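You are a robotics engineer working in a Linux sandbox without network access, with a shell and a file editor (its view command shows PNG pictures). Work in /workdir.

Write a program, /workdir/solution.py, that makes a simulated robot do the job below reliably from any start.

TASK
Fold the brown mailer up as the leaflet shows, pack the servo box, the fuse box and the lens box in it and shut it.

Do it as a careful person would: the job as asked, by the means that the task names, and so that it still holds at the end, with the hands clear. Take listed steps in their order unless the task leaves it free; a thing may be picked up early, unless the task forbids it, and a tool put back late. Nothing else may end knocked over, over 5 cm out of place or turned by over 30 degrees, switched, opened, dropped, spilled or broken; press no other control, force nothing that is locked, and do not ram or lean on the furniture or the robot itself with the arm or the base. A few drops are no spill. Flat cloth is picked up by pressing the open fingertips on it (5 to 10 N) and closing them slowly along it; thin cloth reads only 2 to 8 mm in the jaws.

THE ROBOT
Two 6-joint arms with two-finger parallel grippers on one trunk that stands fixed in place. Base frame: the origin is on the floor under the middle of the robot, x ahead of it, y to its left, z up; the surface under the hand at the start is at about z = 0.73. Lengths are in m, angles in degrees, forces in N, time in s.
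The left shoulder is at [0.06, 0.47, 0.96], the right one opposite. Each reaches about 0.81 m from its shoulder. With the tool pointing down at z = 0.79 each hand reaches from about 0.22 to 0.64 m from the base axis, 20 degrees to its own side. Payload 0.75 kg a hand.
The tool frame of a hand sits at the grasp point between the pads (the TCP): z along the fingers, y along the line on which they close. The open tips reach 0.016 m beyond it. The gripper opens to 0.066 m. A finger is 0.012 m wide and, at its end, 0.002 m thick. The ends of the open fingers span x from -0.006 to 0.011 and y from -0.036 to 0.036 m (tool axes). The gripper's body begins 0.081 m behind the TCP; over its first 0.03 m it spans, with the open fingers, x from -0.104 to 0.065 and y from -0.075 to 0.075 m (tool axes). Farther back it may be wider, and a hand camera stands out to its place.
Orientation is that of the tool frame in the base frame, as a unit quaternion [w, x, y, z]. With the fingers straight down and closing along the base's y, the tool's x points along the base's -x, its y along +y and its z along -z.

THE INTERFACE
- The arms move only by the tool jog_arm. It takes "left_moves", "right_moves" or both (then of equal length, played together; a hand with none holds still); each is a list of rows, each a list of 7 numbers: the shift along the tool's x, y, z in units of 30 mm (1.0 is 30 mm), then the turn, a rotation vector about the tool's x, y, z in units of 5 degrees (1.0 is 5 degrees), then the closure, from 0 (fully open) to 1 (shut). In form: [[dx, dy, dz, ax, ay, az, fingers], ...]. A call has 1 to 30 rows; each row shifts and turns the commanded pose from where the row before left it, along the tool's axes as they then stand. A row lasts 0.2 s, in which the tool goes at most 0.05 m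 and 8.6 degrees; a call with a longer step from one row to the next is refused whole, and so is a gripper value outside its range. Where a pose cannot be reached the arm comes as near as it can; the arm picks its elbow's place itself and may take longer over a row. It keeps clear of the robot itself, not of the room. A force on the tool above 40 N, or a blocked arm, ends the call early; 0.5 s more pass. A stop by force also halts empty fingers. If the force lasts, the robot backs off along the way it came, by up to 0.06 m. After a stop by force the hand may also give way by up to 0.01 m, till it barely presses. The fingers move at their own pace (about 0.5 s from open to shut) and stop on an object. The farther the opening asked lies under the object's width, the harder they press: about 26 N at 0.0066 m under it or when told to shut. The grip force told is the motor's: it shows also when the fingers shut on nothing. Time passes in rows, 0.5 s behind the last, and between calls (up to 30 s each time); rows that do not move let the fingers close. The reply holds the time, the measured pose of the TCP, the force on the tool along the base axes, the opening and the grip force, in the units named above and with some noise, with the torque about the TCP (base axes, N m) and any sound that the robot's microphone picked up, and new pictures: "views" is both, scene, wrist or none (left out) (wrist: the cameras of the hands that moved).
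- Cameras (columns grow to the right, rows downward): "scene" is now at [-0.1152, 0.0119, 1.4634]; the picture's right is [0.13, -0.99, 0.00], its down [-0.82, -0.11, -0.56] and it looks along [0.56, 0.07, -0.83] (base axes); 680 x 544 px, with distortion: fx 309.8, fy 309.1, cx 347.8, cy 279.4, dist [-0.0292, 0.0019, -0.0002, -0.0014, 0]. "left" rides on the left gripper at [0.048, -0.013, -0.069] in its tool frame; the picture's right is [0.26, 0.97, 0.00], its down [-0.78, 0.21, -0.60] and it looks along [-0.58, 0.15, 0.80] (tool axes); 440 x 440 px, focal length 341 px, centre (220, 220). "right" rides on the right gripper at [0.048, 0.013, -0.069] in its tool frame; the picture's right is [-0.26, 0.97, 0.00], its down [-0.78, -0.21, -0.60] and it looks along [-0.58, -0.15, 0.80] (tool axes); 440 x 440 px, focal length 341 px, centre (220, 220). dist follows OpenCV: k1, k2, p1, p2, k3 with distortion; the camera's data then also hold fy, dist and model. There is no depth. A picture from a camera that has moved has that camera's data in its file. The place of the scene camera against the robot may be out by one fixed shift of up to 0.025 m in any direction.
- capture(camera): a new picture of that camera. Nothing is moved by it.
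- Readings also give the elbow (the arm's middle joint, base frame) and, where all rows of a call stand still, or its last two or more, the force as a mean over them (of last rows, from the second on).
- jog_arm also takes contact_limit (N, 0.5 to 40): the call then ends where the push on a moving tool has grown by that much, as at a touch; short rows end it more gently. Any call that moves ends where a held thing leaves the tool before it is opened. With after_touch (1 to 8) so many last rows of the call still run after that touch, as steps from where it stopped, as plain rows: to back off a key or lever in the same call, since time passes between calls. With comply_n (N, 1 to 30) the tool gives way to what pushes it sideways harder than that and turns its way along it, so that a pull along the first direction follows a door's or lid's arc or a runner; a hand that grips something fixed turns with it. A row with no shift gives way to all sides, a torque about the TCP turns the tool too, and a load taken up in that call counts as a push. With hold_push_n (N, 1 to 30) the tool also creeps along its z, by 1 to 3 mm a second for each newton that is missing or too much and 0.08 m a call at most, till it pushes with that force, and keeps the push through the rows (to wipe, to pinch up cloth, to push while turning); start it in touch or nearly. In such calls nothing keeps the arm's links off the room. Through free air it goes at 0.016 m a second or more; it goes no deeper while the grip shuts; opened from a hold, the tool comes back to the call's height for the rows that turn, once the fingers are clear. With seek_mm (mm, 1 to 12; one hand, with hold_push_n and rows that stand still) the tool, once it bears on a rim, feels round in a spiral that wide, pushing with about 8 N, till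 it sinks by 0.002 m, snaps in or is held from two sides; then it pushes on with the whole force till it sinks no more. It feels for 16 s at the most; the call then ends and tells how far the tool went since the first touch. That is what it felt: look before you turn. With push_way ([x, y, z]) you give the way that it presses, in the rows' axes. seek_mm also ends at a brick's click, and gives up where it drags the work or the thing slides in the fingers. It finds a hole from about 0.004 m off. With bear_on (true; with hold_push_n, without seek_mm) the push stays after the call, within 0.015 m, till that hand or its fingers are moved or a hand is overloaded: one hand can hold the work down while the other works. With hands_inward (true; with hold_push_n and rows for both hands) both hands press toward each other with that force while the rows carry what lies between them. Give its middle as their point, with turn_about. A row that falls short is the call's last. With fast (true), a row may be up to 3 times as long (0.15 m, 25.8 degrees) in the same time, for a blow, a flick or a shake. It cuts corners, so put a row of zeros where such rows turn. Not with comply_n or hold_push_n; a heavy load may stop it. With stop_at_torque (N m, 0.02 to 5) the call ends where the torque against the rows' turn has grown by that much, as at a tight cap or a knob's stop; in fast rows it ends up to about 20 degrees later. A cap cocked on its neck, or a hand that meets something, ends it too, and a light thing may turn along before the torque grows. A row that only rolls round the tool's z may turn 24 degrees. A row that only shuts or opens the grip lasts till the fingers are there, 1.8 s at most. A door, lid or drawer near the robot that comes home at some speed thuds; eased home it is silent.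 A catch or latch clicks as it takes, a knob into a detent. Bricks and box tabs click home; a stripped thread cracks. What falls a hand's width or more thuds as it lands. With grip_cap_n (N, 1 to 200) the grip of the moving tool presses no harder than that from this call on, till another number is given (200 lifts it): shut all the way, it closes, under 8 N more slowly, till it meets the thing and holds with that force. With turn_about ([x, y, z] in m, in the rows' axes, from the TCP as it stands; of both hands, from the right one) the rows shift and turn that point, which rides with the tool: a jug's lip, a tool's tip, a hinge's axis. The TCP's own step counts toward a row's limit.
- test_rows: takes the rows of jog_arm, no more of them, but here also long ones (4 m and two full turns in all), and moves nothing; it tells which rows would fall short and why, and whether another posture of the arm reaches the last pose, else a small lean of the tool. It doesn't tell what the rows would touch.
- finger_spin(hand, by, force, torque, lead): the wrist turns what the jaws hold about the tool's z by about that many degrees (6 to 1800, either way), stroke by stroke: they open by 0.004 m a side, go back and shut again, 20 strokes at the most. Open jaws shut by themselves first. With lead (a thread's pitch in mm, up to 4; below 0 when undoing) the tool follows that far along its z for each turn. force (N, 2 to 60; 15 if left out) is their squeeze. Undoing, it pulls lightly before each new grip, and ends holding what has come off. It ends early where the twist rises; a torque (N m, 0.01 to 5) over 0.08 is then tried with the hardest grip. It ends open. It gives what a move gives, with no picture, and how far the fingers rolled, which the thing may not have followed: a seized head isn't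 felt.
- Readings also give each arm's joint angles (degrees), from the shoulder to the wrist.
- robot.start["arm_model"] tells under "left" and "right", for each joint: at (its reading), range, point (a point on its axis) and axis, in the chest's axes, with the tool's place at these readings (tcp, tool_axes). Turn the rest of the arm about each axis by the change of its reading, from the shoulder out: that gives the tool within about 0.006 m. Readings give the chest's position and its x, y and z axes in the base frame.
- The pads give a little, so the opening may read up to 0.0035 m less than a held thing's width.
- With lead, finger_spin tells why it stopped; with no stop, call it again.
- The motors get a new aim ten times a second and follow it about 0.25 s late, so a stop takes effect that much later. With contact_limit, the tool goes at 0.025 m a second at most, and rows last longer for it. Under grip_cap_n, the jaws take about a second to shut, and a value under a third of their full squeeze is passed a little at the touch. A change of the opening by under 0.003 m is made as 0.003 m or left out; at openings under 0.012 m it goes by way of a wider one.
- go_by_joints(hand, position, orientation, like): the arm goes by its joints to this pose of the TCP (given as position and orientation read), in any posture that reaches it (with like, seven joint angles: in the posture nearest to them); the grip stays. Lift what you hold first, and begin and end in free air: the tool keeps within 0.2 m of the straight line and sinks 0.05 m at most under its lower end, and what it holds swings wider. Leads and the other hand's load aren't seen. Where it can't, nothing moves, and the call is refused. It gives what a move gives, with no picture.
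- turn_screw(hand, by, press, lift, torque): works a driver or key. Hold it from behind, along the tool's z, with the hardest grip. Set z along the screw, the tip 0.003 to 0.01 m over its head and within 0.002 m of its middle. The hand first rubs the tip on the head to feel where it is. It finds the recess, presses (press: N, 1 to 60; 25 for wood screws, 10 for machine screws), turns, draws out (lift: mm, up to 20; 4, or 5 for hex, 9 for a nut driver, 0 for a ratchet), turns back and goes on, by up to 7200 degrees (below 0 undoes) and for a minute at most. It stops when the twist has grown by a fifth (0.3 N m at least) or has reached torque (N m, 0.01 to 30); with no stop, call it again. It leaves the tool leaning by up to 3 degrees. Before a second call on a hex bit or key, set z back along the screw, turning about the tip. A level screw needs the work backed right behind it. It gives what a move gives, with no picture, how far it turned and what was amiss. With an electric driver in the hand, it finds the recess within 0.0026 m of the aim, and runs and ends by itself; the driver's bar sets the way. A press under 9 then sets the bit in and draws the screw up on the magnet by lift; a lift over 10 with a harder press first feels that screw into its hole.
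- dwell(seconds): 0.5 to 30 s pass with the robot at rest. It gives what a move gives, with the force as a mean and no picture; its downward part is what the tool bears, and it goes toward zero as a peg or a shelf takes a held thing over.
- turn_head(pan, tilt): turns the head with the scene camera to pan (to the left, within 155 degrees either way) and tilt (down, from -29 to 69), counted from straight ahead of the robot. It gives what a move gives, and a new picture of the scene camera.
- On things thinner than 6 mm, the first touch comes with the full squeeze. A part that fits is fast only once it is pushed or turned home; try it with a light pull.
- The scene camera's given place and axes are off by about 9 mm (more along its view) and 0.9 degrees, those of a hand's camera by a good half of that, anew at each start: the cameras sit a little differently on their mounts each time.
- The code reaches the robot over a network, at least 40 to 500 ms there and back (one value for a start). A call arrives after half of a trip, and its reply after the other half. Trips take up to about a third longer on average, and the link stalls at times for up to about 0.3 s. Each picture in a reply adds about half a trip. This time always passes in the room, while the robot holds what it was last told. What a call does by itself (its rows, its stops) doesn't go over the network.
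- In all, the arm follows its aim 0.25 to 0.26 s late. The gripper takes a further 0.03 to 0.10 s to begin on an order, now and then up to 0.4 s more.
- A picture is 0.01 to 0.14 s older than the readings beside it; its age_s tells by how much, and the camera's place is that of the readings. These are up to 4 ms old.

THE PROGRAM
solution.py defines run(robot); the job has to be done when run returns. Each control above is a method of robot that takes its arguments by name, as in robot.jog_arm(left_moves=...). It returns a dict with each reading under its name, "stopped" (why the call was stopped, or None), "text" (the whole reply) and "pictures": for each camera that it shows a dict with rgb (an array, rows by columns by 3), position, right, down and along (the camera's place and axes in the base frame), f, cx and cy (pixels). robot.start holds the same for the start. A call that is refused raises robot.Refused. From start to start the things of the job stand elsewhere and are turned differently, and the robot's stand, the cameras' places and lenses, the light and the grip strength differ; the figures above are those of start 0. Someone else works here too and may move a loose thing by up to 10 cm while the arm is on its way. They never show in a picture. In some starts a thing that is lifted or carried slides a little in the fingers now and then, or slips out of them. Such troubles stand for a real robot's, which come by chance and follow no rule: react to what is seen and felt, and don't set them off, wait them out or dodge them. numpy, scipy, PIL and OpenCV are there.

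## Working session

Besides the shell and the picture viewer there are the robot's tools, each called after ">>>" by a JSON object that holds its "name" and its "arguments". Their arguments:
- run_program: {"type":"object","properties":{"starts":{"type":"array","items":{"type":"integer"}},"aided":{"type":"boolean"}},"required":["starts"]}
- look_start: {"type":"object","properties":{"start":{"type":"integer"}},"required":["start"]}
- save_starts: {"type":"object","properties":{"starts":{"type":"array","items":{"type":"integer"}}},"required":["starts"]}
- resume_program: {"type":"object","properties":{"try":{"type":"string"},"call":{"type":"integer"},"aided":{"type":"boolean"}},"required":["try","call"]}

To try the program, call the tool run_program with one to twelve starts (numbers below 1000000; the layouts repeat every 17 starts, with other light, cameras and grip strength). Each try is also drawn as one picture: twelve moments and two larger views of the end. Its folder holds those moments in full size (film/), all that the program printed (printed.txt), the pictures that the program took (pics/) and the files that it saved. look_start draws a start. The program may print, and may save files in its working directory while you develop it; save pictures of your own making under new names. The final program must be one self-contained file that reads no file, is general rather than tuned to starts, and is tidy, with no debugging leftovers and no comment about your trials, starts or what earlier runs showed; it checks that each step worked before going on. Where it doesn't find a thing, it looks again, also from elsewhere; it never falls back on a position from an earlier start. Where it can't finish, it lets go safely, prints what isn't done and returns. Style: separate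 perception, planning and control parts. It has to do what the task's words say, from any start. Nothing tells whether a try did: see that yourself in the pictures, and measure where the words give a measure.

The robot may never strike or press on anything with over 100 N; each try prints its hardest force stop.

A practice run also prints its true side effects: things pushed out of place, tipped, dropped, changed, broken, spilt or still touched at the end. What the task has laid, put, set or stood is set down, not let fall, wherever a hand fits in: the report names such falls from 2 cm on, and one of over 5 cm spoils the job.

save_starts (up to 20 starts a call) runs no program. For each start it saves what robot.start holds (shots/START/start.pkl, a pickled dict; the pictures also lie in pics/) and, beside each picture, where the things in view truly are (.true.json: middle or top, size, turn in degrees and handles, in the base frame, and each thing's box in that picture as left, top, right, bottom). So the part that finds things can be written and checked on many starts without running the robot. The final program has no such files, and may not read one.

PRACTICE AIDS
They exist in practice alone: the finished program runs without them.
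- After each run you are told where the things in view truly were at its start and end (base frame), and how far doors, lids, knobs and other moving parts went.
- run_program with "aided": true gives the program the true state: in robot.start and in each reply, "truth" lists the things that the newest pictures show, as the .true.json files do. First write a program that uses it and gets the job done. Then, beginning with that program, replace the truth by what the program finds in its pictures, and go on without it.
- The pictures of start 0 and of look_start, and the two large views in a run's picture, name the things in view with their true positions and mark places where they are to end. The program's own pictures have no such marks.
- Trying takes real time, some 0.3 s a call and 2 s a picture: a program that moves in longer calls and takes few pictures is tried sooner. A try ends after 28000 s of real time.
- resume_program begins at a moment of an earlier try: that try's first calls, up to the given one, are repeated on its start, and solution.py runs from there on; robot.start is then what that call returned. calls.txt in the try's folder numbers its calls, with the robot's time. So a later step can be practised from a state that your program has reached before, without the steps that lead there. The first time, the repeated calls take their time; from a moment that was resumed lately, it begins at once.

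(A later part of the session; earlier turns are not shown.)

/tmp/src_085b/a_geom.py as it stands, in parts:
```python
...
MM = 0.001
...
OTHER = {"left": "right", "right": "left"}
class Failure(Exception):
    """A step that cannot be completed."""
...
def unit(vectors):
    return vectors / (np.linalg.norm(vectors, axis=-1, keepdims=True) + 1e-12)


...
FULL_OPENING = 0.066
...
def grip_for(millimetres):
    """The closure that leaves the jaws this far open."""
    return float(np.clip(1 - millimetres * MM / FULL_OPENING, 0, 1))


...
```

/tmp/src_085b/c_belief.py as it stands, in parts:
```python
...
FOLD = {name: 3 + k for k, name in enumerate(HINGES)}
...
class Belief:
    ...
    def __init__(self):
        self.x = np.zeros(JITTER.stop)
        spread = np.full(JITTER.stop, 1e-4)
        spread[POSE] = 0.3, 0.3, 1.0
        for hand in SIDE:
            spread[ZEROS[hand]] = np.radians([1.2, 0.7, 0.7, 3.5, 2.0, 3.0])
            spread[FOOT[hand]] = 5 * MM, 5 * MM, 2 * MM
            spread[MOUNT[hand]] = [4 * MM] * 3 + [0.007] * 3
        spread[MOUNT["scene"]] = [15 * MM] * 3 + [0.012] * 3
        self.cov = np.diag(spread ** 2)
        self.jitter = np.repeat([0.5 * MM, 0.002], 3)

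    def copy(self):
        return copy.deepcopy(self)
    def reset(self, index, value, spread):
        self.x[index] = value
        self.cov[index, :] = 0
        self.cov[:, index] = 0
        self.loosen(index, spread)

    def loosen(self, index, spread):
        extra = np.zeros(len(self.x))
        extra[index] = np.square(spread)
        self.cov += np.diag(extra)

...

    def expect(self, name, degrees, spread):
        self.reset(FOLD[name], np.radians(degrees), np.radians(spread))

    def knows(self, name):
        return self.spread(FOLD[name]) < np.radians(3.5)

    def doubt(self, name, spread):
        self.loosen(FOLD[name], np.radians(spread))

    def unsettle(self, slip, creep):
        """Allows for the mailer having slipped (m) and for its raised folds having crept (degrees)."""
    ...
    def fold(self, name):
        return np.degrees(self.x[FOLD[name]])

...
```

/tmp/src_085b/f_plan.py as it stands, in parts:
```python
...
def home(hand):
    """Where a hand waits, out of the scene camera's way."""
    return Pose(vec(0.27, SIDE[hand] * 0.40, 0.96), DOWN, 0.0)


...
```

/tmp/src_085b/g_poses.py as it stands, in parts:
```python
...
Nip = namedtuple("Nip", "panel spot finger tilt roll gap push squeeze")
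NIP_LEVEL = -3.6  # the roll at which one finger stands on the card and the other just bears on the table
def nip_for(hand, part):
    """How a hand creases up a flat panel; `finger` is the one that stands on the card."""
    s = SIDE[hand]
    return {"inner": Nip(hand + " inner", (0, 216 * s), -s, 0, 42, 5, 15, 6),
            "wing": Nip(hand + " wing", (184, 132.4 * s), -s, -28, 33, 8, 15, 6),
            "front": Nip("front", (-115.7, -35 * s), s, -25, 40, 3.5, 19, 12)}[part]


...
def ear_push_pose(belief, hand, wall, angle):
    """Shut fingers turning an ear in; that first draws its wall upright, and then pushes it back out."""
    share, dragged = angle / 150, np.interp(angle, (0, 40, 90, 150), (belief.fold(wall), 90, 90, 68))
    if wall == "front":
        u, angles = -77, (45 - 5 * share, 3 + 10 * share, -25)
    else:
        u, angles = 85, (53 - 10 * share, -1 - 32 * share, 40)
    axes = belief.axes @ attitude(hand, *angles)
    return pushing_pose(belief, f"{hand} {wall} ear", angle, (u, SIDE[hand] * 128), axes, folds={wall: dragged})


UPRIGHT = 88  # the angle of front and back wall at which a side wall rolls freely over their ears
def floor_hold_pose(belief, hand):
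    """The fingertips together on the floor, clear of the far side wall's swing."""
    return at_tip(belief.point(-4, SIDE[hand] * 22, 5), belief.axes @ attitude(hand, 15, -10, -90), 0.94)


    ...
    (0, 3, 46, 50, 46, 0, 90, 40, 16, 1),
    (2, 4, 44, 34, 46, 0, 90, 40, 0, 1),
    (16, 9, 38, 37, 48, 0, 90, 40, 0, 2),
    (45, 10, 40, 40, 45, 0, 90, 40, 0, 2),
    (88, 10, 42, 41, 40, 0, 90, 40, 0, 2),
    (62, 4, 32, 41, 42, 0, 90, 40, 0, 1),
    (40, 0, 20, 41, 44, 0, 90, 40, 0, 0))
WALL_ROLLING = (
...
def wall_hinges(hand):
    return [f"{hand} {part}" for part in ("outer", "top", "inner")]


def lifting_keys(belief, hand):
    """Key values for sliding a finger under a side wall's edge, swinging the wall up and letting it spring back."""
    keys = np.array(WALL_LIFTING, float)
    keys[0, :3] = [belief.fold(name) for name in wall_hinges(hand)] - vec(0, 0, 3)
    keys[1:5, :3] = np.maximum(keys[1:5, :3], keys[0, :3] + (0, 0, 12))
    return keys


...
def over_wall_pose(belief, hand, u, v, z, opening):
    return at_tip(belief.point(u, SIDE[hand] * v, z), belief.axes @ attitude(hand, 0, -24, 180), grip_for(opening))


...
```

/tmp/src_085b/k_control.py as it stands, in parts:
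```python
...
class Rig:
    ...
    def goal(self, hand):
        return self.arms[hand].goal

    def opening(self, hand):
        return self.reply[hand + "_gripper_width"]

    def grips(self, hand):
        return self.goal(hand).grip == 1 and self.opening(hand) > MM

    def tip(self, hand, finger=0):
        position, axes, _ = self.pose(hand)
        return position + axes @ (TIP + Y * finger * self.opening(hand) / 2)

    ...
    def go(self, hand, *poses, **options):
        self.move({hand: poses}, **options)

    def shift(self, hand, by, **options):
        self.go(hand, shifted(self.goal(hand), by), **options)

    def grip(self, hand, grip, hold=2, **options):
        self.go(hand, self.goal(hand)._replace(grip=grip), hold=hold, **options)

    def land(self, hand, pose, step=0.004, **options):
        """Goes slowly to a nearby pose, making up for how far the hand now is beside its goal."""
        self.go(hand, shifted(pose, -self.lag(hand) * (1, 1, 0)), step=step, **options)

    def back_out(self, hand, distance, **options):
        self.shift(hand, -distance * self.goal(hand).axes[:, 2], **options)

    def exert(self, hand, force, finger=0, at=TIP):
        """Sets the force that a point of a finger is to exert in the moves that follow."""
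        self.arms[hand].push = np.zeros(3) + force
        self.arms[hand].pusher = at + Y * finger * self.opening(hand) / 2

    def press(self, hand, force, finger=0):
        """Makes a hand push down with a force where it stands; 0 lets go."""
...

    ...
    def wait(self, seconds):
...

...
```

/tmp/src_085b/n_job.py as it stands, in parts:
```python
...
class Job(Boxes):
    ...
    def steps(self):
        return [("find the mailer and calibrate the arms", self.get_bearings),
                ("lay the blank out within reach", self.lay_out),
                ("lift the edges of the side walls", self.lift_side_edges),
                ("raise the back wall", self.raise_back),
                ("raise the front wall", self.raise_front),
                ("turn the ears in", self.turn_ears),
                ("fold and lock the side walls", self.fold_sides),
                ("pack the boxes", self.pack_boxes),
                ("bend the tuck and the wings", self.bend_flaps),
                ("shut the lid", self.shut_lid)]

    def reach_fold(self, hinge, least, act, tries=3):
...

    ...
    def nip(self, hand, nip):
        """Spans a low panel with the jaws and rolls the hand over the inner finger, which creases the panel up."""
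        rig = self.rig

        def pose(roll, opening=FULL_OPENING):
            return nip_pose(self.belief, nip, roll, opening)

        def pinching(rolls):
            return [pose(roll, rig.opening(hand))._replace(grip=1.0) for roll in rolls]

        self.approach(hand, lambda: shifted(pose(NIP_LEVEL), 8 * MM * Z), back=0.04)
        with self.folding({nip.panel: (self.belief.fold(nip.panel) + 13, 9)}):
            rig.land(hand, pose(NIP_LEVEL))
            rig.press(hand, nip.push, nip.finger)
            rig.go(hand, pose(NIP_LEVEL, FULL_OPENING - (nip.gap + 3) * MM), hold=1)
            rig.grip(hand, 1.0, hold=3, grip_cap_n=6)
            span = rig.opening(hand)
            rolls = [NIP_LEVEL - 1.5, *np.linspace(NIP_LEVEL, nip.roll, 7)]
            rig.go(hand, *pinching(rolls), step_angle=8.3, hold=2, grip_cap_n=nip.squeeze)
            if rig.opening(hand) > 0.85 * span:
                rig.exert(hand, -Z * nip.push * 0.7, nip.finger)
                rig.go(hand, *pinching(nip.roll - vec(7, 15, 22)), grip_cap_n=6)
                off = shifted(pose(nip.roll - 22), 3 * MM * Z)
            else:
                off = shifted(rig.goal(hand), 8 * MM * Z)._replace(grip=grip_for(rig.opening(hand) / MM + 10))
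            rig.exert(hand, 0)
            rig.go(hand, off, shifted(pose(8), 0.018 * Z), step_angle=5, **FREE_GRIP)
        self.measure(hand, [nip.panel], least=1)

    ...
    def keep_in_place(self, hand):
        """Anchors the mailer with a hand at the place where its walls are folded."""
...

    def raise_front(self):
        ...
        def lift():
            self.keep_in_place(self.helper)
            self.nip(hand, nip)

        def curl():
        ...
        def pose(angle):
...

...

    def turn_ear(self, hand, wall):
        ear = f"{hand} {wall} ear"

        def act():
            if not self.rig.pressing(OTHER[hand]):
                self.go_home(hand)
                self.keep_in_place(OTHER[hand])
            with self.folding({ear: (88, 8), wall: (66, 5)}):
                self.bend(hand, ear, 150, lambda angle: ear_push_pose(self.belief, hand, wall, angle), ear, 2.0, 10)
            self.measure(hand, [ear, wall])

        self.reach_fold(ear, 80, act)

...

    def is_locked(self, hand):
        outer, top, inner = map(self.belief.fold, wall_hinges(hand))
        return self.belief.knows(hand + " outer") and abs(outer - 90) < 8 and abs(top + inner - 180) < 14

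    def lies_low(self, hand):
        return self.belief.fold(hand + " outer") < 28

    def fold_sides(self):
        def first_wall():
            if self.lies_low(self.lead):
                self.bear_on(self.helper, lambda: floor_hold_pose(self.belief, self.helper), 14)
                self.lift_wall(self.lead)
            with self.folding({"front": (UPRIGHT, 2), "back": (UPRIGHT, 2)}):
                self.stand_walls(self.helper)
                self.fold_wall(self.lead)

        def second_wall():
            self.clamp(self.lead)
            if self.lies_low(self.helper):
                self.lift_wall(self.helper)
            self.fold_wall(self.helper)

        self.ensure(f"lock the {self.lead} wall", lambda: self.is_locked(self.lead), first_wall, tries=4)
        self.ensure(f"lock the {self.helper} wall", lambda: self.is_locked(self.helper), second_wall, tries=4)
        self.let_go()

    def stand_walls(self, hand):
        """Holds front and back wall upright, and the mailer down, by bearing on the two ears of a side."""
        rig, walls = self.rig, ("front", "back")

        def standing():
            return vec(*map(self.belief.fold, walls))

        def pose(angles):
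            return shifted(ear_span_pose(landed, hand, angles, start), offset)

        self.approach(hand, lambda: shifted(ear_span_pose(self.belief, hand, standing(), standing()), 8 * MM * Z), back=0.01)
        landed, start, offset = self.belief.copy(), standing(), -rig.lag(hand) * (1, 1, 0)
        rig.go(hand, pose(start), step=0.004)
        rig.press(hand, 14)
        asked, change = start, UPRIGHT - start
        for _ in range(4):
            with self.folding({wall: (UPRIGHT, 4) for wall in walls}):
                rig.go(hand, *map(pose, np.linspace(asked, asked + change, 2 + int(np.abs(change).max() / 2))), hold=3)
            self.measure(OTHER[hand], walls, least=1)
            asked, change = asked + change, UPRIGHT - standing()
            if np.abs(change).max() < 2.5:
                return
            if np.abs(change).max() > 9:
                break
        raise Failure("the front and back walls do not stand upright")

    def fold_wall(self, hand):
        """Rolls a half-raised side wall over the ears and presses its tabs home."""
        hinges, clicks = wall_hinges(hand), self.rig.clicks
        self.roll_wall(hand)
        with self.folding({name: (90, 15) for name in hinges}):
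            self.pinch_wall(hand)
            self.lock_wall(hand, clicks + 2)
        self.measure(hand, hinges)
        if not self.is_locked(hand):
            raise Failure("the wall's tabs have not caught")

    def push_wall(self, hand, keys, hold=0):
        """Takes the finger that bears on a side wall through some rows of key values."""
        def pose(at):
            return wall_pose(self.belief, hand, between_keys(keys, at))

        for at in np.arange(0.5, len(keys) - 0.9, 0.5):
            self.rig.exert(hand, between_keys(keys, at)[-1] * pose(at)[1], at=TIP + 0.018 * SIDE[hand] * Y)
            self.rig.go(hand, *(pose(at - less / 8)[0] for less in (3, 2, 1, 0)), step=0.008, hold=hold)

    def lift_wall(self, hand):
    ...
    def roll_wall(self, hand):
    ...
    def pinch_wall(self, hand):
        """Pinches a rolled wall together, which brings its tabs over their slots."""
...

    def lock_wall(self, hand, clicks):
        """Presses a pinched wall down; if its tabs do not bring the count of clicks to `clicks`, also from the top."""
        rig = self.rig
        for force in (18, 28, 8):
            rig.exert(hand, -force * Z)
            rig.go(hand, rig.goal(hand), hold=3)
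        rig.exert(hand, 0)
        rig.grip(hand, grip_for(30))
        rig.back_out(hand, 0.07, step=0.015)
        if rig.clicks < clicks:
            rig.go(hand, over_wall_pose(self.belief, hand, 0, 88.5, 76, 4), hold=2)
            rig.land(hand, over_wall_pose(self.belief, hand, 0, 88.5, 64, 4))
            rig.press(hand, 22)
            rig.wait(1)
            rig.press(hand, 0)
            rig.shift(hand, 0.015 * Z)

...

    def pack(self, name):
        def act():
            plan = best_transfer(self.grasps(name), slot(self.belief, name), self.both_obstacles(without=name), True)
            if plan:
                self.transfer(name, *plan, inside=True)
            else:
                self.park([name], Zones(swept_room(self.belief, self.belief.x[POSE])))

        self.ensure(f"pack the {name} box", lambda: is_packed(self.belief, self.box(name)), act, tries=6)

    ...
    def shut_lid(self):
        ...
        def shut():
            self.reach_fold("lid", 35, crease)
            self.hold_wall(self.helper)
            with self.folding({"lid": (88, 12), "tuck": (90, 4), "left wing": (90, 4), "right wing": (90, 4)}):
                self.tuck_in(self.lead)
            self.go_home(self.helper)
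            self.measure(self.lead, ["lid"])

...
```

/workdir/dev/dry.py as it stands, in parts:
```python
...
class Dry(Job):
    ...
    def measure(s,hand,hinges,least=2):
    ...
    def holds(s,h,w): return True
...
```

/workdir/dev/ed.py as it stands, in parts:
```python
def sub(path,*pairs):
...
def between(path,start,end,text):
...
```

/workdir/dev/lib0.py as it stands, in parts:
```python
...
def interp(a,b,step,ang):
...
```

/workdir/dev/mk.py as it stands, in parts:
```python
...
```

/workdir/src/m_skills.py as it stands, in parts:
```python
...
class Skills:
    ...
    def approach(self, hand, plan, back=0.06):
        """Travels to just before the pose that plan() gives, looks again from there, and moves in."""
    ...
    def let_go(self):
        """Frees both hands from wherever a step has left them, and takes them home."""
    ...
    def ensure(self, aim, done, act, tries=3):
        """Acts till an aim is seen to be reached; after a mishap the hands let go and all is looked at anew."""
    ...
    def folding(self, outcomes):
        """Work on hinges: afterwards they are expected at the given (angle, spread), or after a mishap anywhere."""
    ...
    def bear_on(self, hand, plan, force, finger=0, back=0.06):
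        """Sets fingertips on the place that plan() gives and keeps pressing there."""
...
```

```bash
cd /workdir; cp -r src /tmp/src_089; cd dev; cat > /tmp/e1.py <<'E'
from ed import *
sub('c_belief.py',
'''        self.jitter = np.repeat([0.5 * MM, 0.002], 3)
''','''        self.jitter = np.repeat([0.5 * MM, 0.002], 3)
        self.settled = set()
''',
'''    def expect(self, name, degrees, spread):
        self.reset(FOLD[name], np.radians(degrees), np.radians(spread))
''','''    def expect(self, name, degrees, spread):
        if name not in self.settled:
            self.reset(FOLD[name], np.radians(degrees), np.radians(spread))

    def settle(self, folds):
        """Takes some hinges to be locked at given angles from now on."""
        for name, angle in folds.items():
            self.expect(name, angle, 1)
        self.settled |= set(folds)
''',
'''        self.loosen(FOLD[name], np.radians(spread))
''','''        if name not in self.settled:
            self.loosen(FOLD[name], np.radians(spread))
''')
sub('g_poses.py',
'''            "front": Nip("front", (-115.7, -35 * s), s, -25, 40, 3.5, 19, 12)}[part]''',
'''            "flat front": Nip("front", (-115.7, -35 * s), s, -12, 28, 3.5, 19, 11),
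            "front": Nip("front", (-115.7, -35 * s), s, -25, 40, 3.5, 19, 12)}[part]''',
'''    share, dragged = angle / 150, np.interp(angle, (0, 40, 90, 150), (belief.fold(wall), 90, 90, 68))
''','''    share, pushed_out = angle / 150, 90 if wall in belief.settled else 68
    dragged = np.interp(angle, (0, 40, 90, 150), (belief.fold(wall), 90, 90, pushed_out))
''',
'''    (2, 4, 44, 34, 46, 0, 90, 40, 0, 1),
    (16, 9, 38, 37, 48, 0, 90, 40, 0, 2),
    (45, 10, 40, 40, 45, 0, 90, 40, 0, 2),
    (88, 10, 42, 41, 40, 0, 90, 40, 0, 2),
    (62, 4, 32, 41, 42, 0, 90, 40, 0, 1),
    (40, 0, 20, 41, 44, 0, 90, 40, 0, 0))''',
'''    (2, 4, 46, 34, 46, 0, 90, 40, 0, 1),
    (3, 4, 46, 19, 46, 0, 90, 40, 0, 1),
    (20, 7, 36, 19, 48, 0, 90, 40, 0, 2),
    (48, 8, 34, 20, 45, 0, 90, 40, 0, 2),
    (88, 8, 34, 22, 40, 0, 90, 40, 0, 2),
    (62, 4, 28, 22, 42, 0, 90, 40, 0, 1),
    (40, 0, 20, 22, 44, 0, 90, 40, 0, 0))''',
'''    keys[1:5, :3] = np.maximum(keys[1:5, :3], keys[0, :3] + (0, 0, 12))''',
'''    keys[1:7, :3] = np.maximum(keys[1:7, :3], keys[0, :3] + (0, 0, 12))''',
'''def lifting_keys(belief, hand):''',
'''def locked_folds(hand):
    """The angles at which a locked side wall holds itself, its ears and the walls that they hang on."""
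    return {**dict(zip(wall_hinges(hand), (90, 86, 94))), f"{hand} front ear": 90, f"{hand} back ear": 90, "front": 89, "back": 90}


def lifting_keys(belief, hand):''')
sub('n_job.py',
'''            rig.go(hand, pose(NIP_LEVEL, FULL_OPENING - (nip.gap + 3) * MM), hold=1)
            rig.grip(hand, 1.0, hold=3, grip_cap_n=6)
            span = rig.opening(hand)
            rolls = [NIP_LEVEL - 1.5, *np.linspace(NIP_LEVEL, nip.roll, 7)]
            rig.go(hand, *pinching(rolls), step_angle=8.3, hold=2, grip_cap_n=nip.squeeze)
''','''            level = np.degrees(np.arcsin(unit(rig.tip(hand, -nip.finger) - rig.tip(hand, nip.finger))[2])) - 0.7
            rig.go(hand, pose(NIP_LEVEL, FULL_OPENING - (nip.gap + 3) * MM), hold=1)
            rig.go(hand, *pinching([level]), hold=5, grip_cap_n=nip.squeeze)
            span = rig.opening(hand)
            rig.go(hand, *pinching(np.linspace(level, nip.roll, 7)[1:]), step_angle=8.3, hold=2, grip_cap_n=nip.squeeze)
''',
'''            self.keep_in_place(self.helper)
            self.nip(hand, nip)
''','''            self.keep_in_place(self.helper)
            self.nip(hand, nip_for(hand, "flat front") if self.belief.fold("front") < 7 else nip)
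''',
'''                ("fold and lock the side walls", self.fold_sides),
''','''                ("fold and lock one side wall", self.fold_first_side),
                ("fold and lock the other side wall", self.fold_second_side),
''',
'''    def turn_ear(self, hand, wall):''','''    def turn_ear(self, hand, wall, least=80):''',
'''        self.reach_fold(ear, 80, act)''','''        self.reach_fold(ear, least, act)''',
'''"left wing": (90, 4), "right wing": (90, 4)}''','''"left wing": (103, 4), "right wing": (103, 4)}''')
between('n_job.py','    def is_locked(self, hand):','    def stand_walls(self, hand):','''    def lies_low(self, hand):
        return self.belief.fold(hand + " outer") < 28

    def fold_first_side(self):
        def lift():
            for hand, wall in itertools.product((self.lead, self.helper), ("back", "front")):
                self.turn_ear(hand, wall, 70)
            self.bear_on(self.helper, lambda: floor_hold_pose(self.belief, self.helper), 14)
            self.lift_wall(self.lead)

        self.lock_side(self.lead, lift, self.stand_walls)

    def fold_second_side(self):
        def lift():
            self.clamp(self.lead)
            for wall in ("back", "front"):
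                self.turn_ear(self.helper, wall, 70)
                self.clamp(self.lead)
            self.lift_wall(self.helper)

        self.lock_side(self.helper, lift, self.clamp)
        self.let_go()

    def lock_side(self, hand, lift, steady):
        """Folds a side wall, while the other hand steadies the mailer, till both its tabs are heard to click home."""
        hinges, clicks = wall_hinges(hand), self.rig.clicks

        def locked():
            return self.rig.clicks >= clicks + 2

        def act():
            if self.lies_low(hand):
                lift()
            with self.folding({"front": (UPRIGHT, 2), "back": (UPRIGHT, 2)}):
                steady(OTHER[hand])
                self.fold_wall(hand)
                if not locked():
                    self.measure(hand, hinges)
                    raise Failure("the wall's tabs have not caught")

        self.ensure(f"lock the {hand} wall", locked, act, tries=5)
        self.belief.settle(locked_folds(hand))

''')
between('n_job.py','    def fold_wall(self, hand):','    def push_wall(self','''    def fold_wall(self, hand):
        """Rolls a half-raised side wall over the ears and presses its tabs home."""
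        hinges = wall_hinges(hand)
        if sum(map(self.belief.fold, hinges)) < 250:
            self.roll_wall(hand)
        else:
            self.approach(hand, lambda: over_wall_pose(self.belief, hand, 8, 82, 75, 28), back=0.01)
        with self.folding({name: (90, 15) for name in hinges}):
            self.pinch_wall(hand)
            self.lock_wall(hand)

''')
between('n_job.py','    def lock_wall(self, hand, clicks):','    def pack(self, name):','''    def lock_wall(self, hand):
        """Presses a pinched wall down, first by its faces and then from the top."""
        rig = self.rig
        for force in (18, 28, 8):
            rig.exert(hand, -force * Z)
            rig.go(hand, rig.goal(hand), hold=3)
        rig.exert(hand, 0)
        rig.grip(hand, grip_for(30))
        rig.back_out(hand, 0.07, step=0.015)
        rig.go(hand, over_wall_pose(self.belief, hand, 0, 88.5, 76, 4), hold=2)
        rig.land(hand, over_wall_pose(self.belief, hand, 0, 88.5, 64, 4))
        rig.press(hand, 22)
        rig.wait(1)
        rig.press(hand, 0)
        rig.shift(hand, 0.015 * Z)

    def clamp(self, hand):
        """Holds the mailer by a locked side wall."""
        if not self.rig.grips(hand):
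            self.approach(hand, lambda: over_wall_pose(self.belief, hand, 10, 89.7, 75, 26), back=0.01)
            self.rig.land(hand, over_wall_pose(self.belief, hand, 10, 89.7, 35, 26), step=0.015)
            self.rig.grip(hand, 1.0, hold=4)
            self.rig.press(hand, 8)

''')
sub('n_job.py','''                self.turn_ear(self.helper, wall, 70)
                self.clamp(self.lead)
''','''                self.turn_ear(self.helper, wall, 70)
            self.clamp(self.lead)
''')
E
python3 /tmp/e1.py; cd ..; cat dev/dry.py | head -80 | cut -c1-200
```

```text
"""Kinematic dry run: no pictures, folds as expected."""
import sys; sys.path.insert(0,'/workdir/dev')
from lib import *
import lib
NS=Job.__init__.__globals__
BAYS={}; QUICK='-q' in sys.argv; sys.argv=[a for a in sys.argv if a!='-q']
class Refused(Exception): pass
class Fake:
    Refused=Refused
    def __init__(s,start):
        s.start=pickle.load(open(f'/workdir/shots/{start}/start.pkl','rb')); s.n=0; s.t=0
        s.cmd={h:Pose(*read_pose(s.start,h),0.0) for h in SIDE}; s.q={h:read_joints(s.start,h) for h in SIDE}; s.width={h:None for h in SIDE}
    def reply(s):
        s.n+=1; r=dict(stopped=None,text='')
        for h in SIDE:
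            q=s.q[h]; tool,axes,piv,d=chain(h,q); sag=SAG_PER_METRE*(d*np.cross(tool-0.12*axes[:,2]-piv,-Z)).sum(1); q=q+sag
            p,a=chain(h,q)[:2]; x,y,z,w=Rotation.from_matrix(a).as_quat(); k=-SIDE[h]; j=np.degrees(q)
            r.update({h+'_wrist_torque':np.zeros(3),h+'_position':p,h+'_orientation':(w,x,y,z),h+'_joint angles':[k*j[0],j[1],0,j[2],k*j[3],j[4],k*j[5]],h+'_gripper_width':0.055 if s.cmd[h].grip==1 an
        return r
    def jog_arm(s,**kw):
        for h in SIDE:
            for row in kw.get(h+'_moves',[]):
                c=s.cmd[h]; s.cmd[h]=Pose(c.position+c.axes@vec(*row[:3])*0.03,c.axes@from_rotvec(np.radians(vec(*row[3:6])*5)),row[6]); s.t+=0.2
                q=inverse_kinematics(h,*s.cmd[h][:2],s.q[h])
                if q is None: raise Failure('OUT OF REACH')
                if np.abs(q-s.q[h]).max()>np.radians(25) or np.any(np.abs(q)>np.radians([175,105,165,178,128,178])): s.warn=getattr(s,'warn',0)+1; s.warn<4 and print('   joints',h,where(),np.degrees(q
                s.q[h]=q
        s.t+=0.7; return s.reply()
    def go_by_joints(s,hand,position,orientation,**kw):
        w,x,y,z=orientation; s.cmd[hand]=Pose(vec(*position),Rotation.from_quat([x,y,z,w]).as_matrix(),s.cmd[hand].grip); s.q[hand]=upright_joints(hand,*s.cmd[hand][:2]); return s.reply()
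    def dwell(s,seconds): s.t+=seconds; return s.reply()
def where():
    f=sys._getframe(); out=[]
    while f:
        if isinstance(f.f_locals.get('self'),Job) and f.f_code.co_name not in('ensure','reach_fold','<lambda>','act'): out.append(f.f_code.co_name)
        f=f.f_back
    return '/'.join(out[::-1][-3:])
class Dry(Job):
    def setup(s,start,bay,rng=None):
        T={t['name']:t for t in json.load(open(f'/workdir/shots/{start}/pics/000_scene.true.json'))['things']}
        m=T['brown mailer']; s.belief.reset(POSE,vec(*m['centre'][:2],np.radians(m['yaw']+90)),1e-3); s.bay=bay
        s.belief.reset(CALIBRATION,0,1e-4)
        s.true={n:Box(n,vec(*T[n+' box']['centre'][:2],TABLE),T[n+' box']['yaw']) for n in BOX_SIZE}
        for c in ('scene','left','right'): s.last_views[c]=View(c,s.rig.reply)
        for h in SIDE: s.rig.jump(h,home(h))
        s.log=[]
    def get_bearings(s): s.calibrate(CALIBRATION_VIEWS)
    def look(s,*h,slip=0,earlier=()):
        for k in FOLD.values(): s.belief.reset(k,s.belief.x[k],0.01 if s.belief.x[k] else 1e-4)
        s.belief.reset(POSE,s.belief.x[POSE],1e-3)
        for c in h: s.last_views[c]=s.last_views[c].imagined({k:read_joints(s.rig.reply,k) for k in SIDE},{k:s.rig.opening(k) for k in SIDE})
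        return Outcome(0,s.belief,set(),set())
    def find_box(s,name):
        if not s.inspect(name,s.true[name].place): raise Failure('cannot inspect '+name)
    def sight_box(s,hand,name,near): s.boxes[name]=s.true[name]; return True
    def check_boxes(s,names): [s.box(n) for n in names]
    def measure(s,hand,hinges,least=2):
        if QUICK: s.look()
        else: super().measure(hand,hinges,least)
    def holds(s,h,w): return True
    def transfer(s,name,grasp,target,inside=False):
        print(f'   {"pack" if inside else "PARK"} {name} {tuple(grasp)} {s.boxes[name].place[:2].round(3)} -> {target.place[:2].round(3)} {target.yaw%180:.0f}')
        old=s.pick; 
        def pick(n,g):
            ok=old(n,g); s.true[name]=target; return ok
        s.pick=pick
        try: super().transfer(name,grasp,target,inside)
        finally: del s.pick
def main(start,upto=99):
    r=Fake(start); j=Dry(r); j.setup(start,Bay(*BAYS[start],[])); t=time.time(); print('start',start,np.round(j.bay[:3],3),j.lead)
    for name,step in j.steps()[:upto]:
        try: step()
        except Failure as f: print('  FAILED',name,f); break
    print(f'  calls {r.n} sim {r.t:.0f}s cpu {time.time()-t:.0f}s')
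if __name__=='__main__':
    BAYS.update(pickle.load(open('/workdir/dev/bays.pkl','rb')))
    upto=int(sys.argv[1])
    for s in sys.argv[2:]: main(int(s),upto)Traceback (most recent call last):
  File "/tmp/e1.py", line 1, in <module>
    from ed import *
ModuleNotFoundError: No module named 'ed'
```

```bash
cd /workdir/dev; cp /tmp/e1.py ./e_tmp.py; python3 e_tmp.py; rm e_tmp.py; cat > E <<'X'
#!/bin/bash
# E: run an edit script from stdin with ed helpers
cd /workdir/dev; (echo 'from ed import *'; cat) > /workdir/dev/_e.py; python3 _e.py; rm _e.py
X
chmod +x E; ./E <<'X'
sub('/workdir/dev/dry.py','''    def holds(s,h,w): return True
''','''    def holds(s,h,w): return True
    def lock_wall(s,hand): super().lock_wall(hand); s.rig.clicks+=2
''')
X
cd ..; export OMP_NUM_THREADS=1; (python3 dev/dry.py -q 99 2 7 11 > /tmp/d1.txt 2>&1 &); python3 dev/dry.py -q 99 15 6 > /tmp/d2.txt 2>&1; sleep 20; cat /tmp/d1.txt /tmp/d2.txt | grep -v -E 'PARK|pack' | cut -c1-200 | head -50
```

```text
start 15 [-0.228  0.402  0.555] left
  calls 509 sim 1195s cpu 20s
start 6 [-0.278  0.352  0.655] left
  calls 509 sim 1181s cpu 23s
```

```bash
cd /workdir; sleep 5; cat /tmp/d1.txt | grep -v -E 'PARK|pack' | cut -c1-200 | head; python3 dev/mk.py 99 086_start15 422 086_start11 418 086_start6 413 086_start9 435 RETRIES=8
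```

```text
start 2 [-0.328  0.302  0.605] left
  calls 537 sim 1231s cpu 25s
start 7 [-0.378  0.252  0.655] right
  calls 505 sim 1179s cpu 20s
start 11 [-0.178  0.452  0.605] left
  calls 507 sim 1182s cpu 27s
resume 086_start15 call 422 t 955.3
resume 086_start11 call 418 t 981.0
resume 086_start6 call 413 t 931.1
resume 086_start9 call 435 t 936.3
```

```bash
cd /workdir; python3 dev/mk.py 99 RETRIES=8
```

```text
(no output)
```

>>> {"name": "run_program", "arguments": {"starts": [0,1,4,6,8,9,11,12,13,15], "aided": true}}

```text
start 0: the program ran to its end; ended at 1725 s after 698 calls; force stops 4, the hardest at 40 N; side effects: none; picture: runs/090_start0/film.png
truly, at the start (base frame, m): brown mailer middle [0.343, 0.106, 0.731], turned -91.0 degrees; servo box middle [0.516, -0.097, 0.739], turned -16.0 degrees; brown mailer inside top [0.347, 0.106, 0.733], turned -91.0 degrees; fuse box middle [0.496, 0.279, 0.739], turned 172.0 degrees; lens box middle [0.447, 0.362, 0.739], turned -115.0 degrees; brown mailer left inner wall middle [0.345, 0.294, 0.731], turned to 0.0 degrees (shut 90.0, open 0.0); brown mailer left wall top middle [0.345, 0.262, 0.731], turned to 0.0 degrees (shut 90.0, open 0.0); brown mailer left outer wall middle [0.344, 0.229, 0.731], turned to -0.0 degrees (shut 90.0, open 0.0); brown mailer left back ear middle [0.429, 0.22, 0.731], turned to 0.0 degrees (shut 90.0, open 0.0); brown mailer left front ear middle [0.26, 0.222, 0.731], turned to -0.0 degrees (shut 90.0, open 0.0); brown mailer left lid wing middle [0.515, 0.207, 0.731], turned to 0.0 degrees (shut 90.0, open 0.0); measuring glass middle [0.405, 0.48, 0.763], turned -70.0 degrees; brown mailer back wall middle [0.429, 0.105, 0.731], turned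 to -0.0 degrees (shut 90.0, open 0.0); brown mailer right front ear middle [0.256, -0.008, 0.731], turned to -0.0 degrees (shut 90.0, open 0.0); brown mailer right outer wall middle [0.341, -0.017, 0.731], turned to -0.0 degrees (shut 90.0, open 0.0); brown mailer right wall top middle [0.34, -0.05, 0.731], turned to 0.0 degrees (shut 90.0, open 0.0)
truly, at the end (base frame, m): brown mailer middle [0.416, 0.019, 0.731], turned -86.0 degrees; servo box middle [0.536, -0.119, 0.739], turned -90.0 degrees; brown mailer inside top [0.42, 0.02, 0.733], turned -86.0 degrees; fuse box middle [0.496, 0.279, 0.739], turned 172.0 degrees; lens box middle [0.447, 0.362, 0.739], turned -115.0 degrees; measuring glass middle [0.405, 0.48, 0.763], turned -70.0 degrees; hopper cover middle [0.3, 0.545, 0.742], turned -90.0 degrees; glass cradle middle [0.51, 0.485, 0.742], turned -90.0 degrees; clamp knob middle [0.28, 0.665, 0.741], turned -90.0 degrees; brown mailer left lid wing middle [0.465, 0.127, 0.846], turned to 1.2 degrees (shut 90.0, open 0.0); swing arm middle [0.359, 0.662, 0.741], turned -96.0 degrees; brown mailer left wall top middle [0.409, 0.109, 0.791], turned to 85.5 degrees (shut 90.0, open 0.0); brown mailer right inner wall middle [0.424, -0.096, 0.804], turned to 13.7 degrees (shut 90.0, open 0.0); brown mailer left outer wall middle [0.409, 0.113, 0.761], turned to 89.5 degrees (shut 90.0, open 0.0); brown mailer left inner wall middle [0.409, 0.106, 0.762], turned to 93.8 degrees (shut 90.0, open 0.0); brown mailer right outer wall middle [0.424, -0.094, 0.753], turned to 45.7 degrees (shut 90.0, open 0.0)
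truly, parts that move: brown mailer left inner wall turns from 90 (shut) to 0 (open) degrees: 0 at the start, 0 to 110.4 on the way, 93.8 at the end; brown mailer left wall top turns from 90 (shut) to 0 (open) degrees: 0 at the start, -0.6 to 97.9 on the way, 85.5 at the end; brown mailer left outer wall turns from 90 (shut) to 0 (open) degrees: -0 at the start, -0.2 to 90.6 on the way, 89.5 at the end; brown mailer left back ear turns from 90 (shut) to 0 (open) degrees: 0 at the start, -1.3 to 148.7 on the way, 89.5 at the end; brown mailer left front ear turns from 90 (shut) to 0 (open) degrees: -0 at the start, -4 to 160.2 on the way, 89.5 at the end; brown mailer left lid wing turns from 90 (shut) to 0 (open) degrees: 0 at the start, -22.5 to 40.8 on the way, 1.2 at the end; brown mailer back wall turns from 90 (shut) to 0 (open) degrees: -0 at the start, -0.1 to 137.6 on the way, 89.9 at the end; brown mailer right front ear turns from 90 (shut) to 0 (open) degrees: -0 at the start, -4 to 160.8 on the way, 96 at the end
STOPPED in fold and lock the other side wall: could not lock the right wall

start 1: the program ran to its end; ended at 1441 s after 637 calls; force stops 0; side effects: none; picture: runs/090_start1/film.png
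truly, at the start (base frame, m): brown mailer middle [0.271, 0.008, 0.731], turned -80.0 degrees; servo box middle [0.427, -0.268, 0.739], turned 32.0 degrees; brown mailer inside top [0.275, 0.009, 0.733], turned -80.0 degrees; fuse box middle [0.395, 0.26, 0.739], turned 176.0 degrees; lens box middle [0.242, 0.288, 0.739], turned 130.0 degrees; brown mailer right back ear middle [0.373, -0.091, 0.731], turned to 0.0 degrees (shut 90.0, open 0.0); brown mailer right outer wall middle [0.291, -0.113, 0.731], turned to -0.0 degrees (shut 90.0, open 0.0); brown mailer right wall top middle [0.297, -0.146, 0.731], turned to 0.0 degrees (shut 90.0, open 0.0); brown mailer right inner wall middle [0.302, -0.178, 0.731], turned to 0.0 degrees (shut 90.0, open 0.0); brown mailer back wall middle [0.356, 0.022, 0.731], turned to -0.0 degrees (shut 90.0, open 0.0); brown mailer right lid wing middle [0.457, -0.066, 0.731], turned to 0.0 degrees (shut 90.0, open 0.0); brown mailer right front ear middle [0.206, -0.119, 0.731], turned to -0.0 degrees (shut 90.0, open 0.0); measuring glass middle [0.355, 0.38, 0.763], turned -70.0 degrees; brown mailer lid middle [0.439, 0.036, 0.731], turned to -0.0 degrees (shut 90.0, open 0.0); glass cradle middle [0.46, 0.385, 0.742], turned -90.0 degrees; brown mailer left lid wing middle [0.423, 0.139, 0.731], turned to 0.0 degrees (shut 90.0, open 0.0)
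truly, at the end (base frame, m): brown mailer middle [0.377, -0.033, 0.731], turned -90.0 degrees; servo box middle [0.39, -0.065, 0.742], turned -179.0 degrees; brown mailer inside top [0.381, -0.033, 0.733], turned -90.0 degrees; fuse box middle [0.414, -0.008, 0.742], turned -90.0 degrees; lens box middle [0.242, 0.288, 0.739], turned 130.0 degrees; measuring glass middle [0.355, 0.38, 0.763], turned -70.0 degrees; hopper cover middle [0.25, 0.445, 0.742], turned -90.0 degrees; clamp knob middle [0.23, 0.565, 0.741], turned -90.0 degrees; swing arm middle [0.309, 0.562, 0.741], turned -96.0 degrees; glass cradle middle [0.46, 0.385, 0.742], turned -90.0 degrees; stand base middle [0.44, 0.555, 0.741], turned -90.0 degrees; brown mailer right lid wing middle [0.436, -0.136, 0.846], turned to 0.2 degrees (shut 90.0, open 0.0); brown mailer right wall top middle [0.378, -0.123, 0.791], turned to 83.7 degrees (shut 90.0, open 0.0); brown mailer right outer wall middle [0.378, -0.127, 0.761], turned to 89.5 degrees (shut 90.0, open 0.0); brown mailer right inner wall middle [0.378, -0.12, 0.762], turned to 95.5 degrees (shut 90.0, open 0.0); brown mailer right back ear middle [0.41, -0.123, 0.76], turned to 89.5 degrees (shut 90.0, open 0.0)
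truly, parts that move: brown mailer right back ear turns from 90 (shut) to 0 (open) degrees: 0 at the start, -4.3 to 147.3 on the way, 89.5 at the end; brown mailer right outer wall turns from 90 (shut) to 0 (open) degrees: -0 at the start, -3.7 to 90.5 on the way, 89.5 at the end; brown mailer right wall top turns from 90 (shut) to 0 (open) degrees: 0 at the start, -1.5 to 98.2 on the way, 83.7 at the end; brown mailer right inner wall turns from 90 (shut) to 0 (open) degrees: 0 at the start, 0 to 110 on the way, 95.5 at the end; brown mailer back wall turns from 90 (shut) to 0 (open) degrees: -0 at the start, -0.2 to 137.6 on the way, 89.3 at the end; brown mailer right lid wing turns from 90 (shut) to 0 (open) degrees: 0 at the start, 0 to 0.4 on the way, 0.2 at the end; brown mailer right front ear turns from 90 (shut) to 0 (open) degrees: -0 at the start, -5.2 to 162.8 on the way, 89.5 at the end; brown mailer lid turns from 90 (shut) to 0 (open) degrees: -0 at the start, -0.8 to 12.6 on the way, -0.6 at the end
STOPPED in pack the boxes: could not pack the fuse box

start 4: the program ran to its end; ended at 1648 s after 762 calls; force stops 0; side effects: none; picture: runs/090_start4/film.png
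truly, at the start (base frame, m): brown mailer middle [0.306, 0.06, 0.731], turned -89.0 degrees; servo box middle [0.438, -0.231, 0.739], turned -18.0 degrees; brown mailer inside top [0.31, 0.06, 0.733], turned -89.0 degrees; fuse box middle [0.296, 0.344, 0.739], turned -11.0 degrees; lens box middle [0.403, 0.298, 0.739], turned 87.0 degrees; brown mailer right outer wall middle [0.307, -0.063, 0.731], turned to -0.0 degrees (shut 90.0, open 0.0); brown mailer right wall top middle [0.307, -0.096, 0.731], turned to 0.0 degrees (shut 90.0, open 0.0); brown mailer right back ear middle [0.392, -0.054, 0.731], turned to 0.0 degrees (shut 90.0, open 0.0); brown mailer right inner wall middle [0.308, -0.129, 0.731], turned to 0.0 degrees (shut 90.0, open 0.0); brown mailer left back ear middle [0.39, 0.175, 0.731], turned to 0.0 degrees (shut 90.0, open 0.0); brown mailer right front ear middle [0.222, -0.056, 0.731], turned to -0.0 degrees (shut 90.0, open 0.0); brown mailer left inner wall middle [0.304, 0.248, 0.731], turned to 0.0 degrees (shut 90.0, open 0.0); brown mailer left wall top middle [0.305, 0.215, 0.731], turned to 0.0 degrees (shut 90.0, open 0.0); brown mailer right lid wing middle [0.478, -0.043, 0.731], turned to 0.0 degrees (shut 90.0, open 0.0); brown mailer back wall middle [0.392, 0.06, 0.731], turned to -0.0 degrees (shut 90.0, open 0.0); brown mailer left outer wall middle [0.305, 0.183, 0.731], turned to -0.0 degrees (shut 90.0, open 0.0)
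truly, at the end (base frame, m): measuring glass middle [0.405, 0.43, 0.763], turned -70.0 degrees; hopper cover middle [0.3, 0.495, 0.742], turned -90.0 degrees; clamp knob middle [0.28, 0.615, 0.741], turned -90.0 degrees; swing arm middle [0.359, 0.612, 0.741], turned -96.0 degrees; glass cradle middle [0.51, 0.435, 0.742], turned -90.0 degrees; brown mailer right wall top middle [0.381, -0.104, 0.79], turned to 91.2 degrees (shut 90.0, open 0.0); brown mailer right outer wall middle [0.381, -0.108, 0.761], turned to 89.5 degrees (shut 90.0, open 0.0); brown mailer right inner wall middle [0.381, -0.101, 0.761], turned to 88.1 degrees (shut 90.0, open 0.0); stand base middle [0.49, 0.605, 0.741], turned -90.0 degrees; brown mailer left wall top middle [0.383, 0.076, 0.791], turned to 86.2 degrees (shut 90.0, open 0.0); brown mailer left outer wall middle [0.383, 0.079, 0.761], turned to 89.5 degrees (shut 90.0, open 0.0); brown mailer left inner wall middle [0.383, 0.072, 0.762], turned to 93.1 degrees (shut 90.0, open 0.0); brown mailer left lid wing middle [0.384, 0.063, 0.767], turned to 102.7 degrees (shut 90.0, open 0.0); brown mailer lid middle [0.382, -0.014, 0.788], turned to 91.3 degrees (shut 90.0, open 0.0); brown mailer front wall middle [0.325, -0.013, 0.761], turned to 89.4 degrees (shut 90.0, open 0.0); stopper rod middle [0.408, 0.79, 0.806], turned -90.0 degrees
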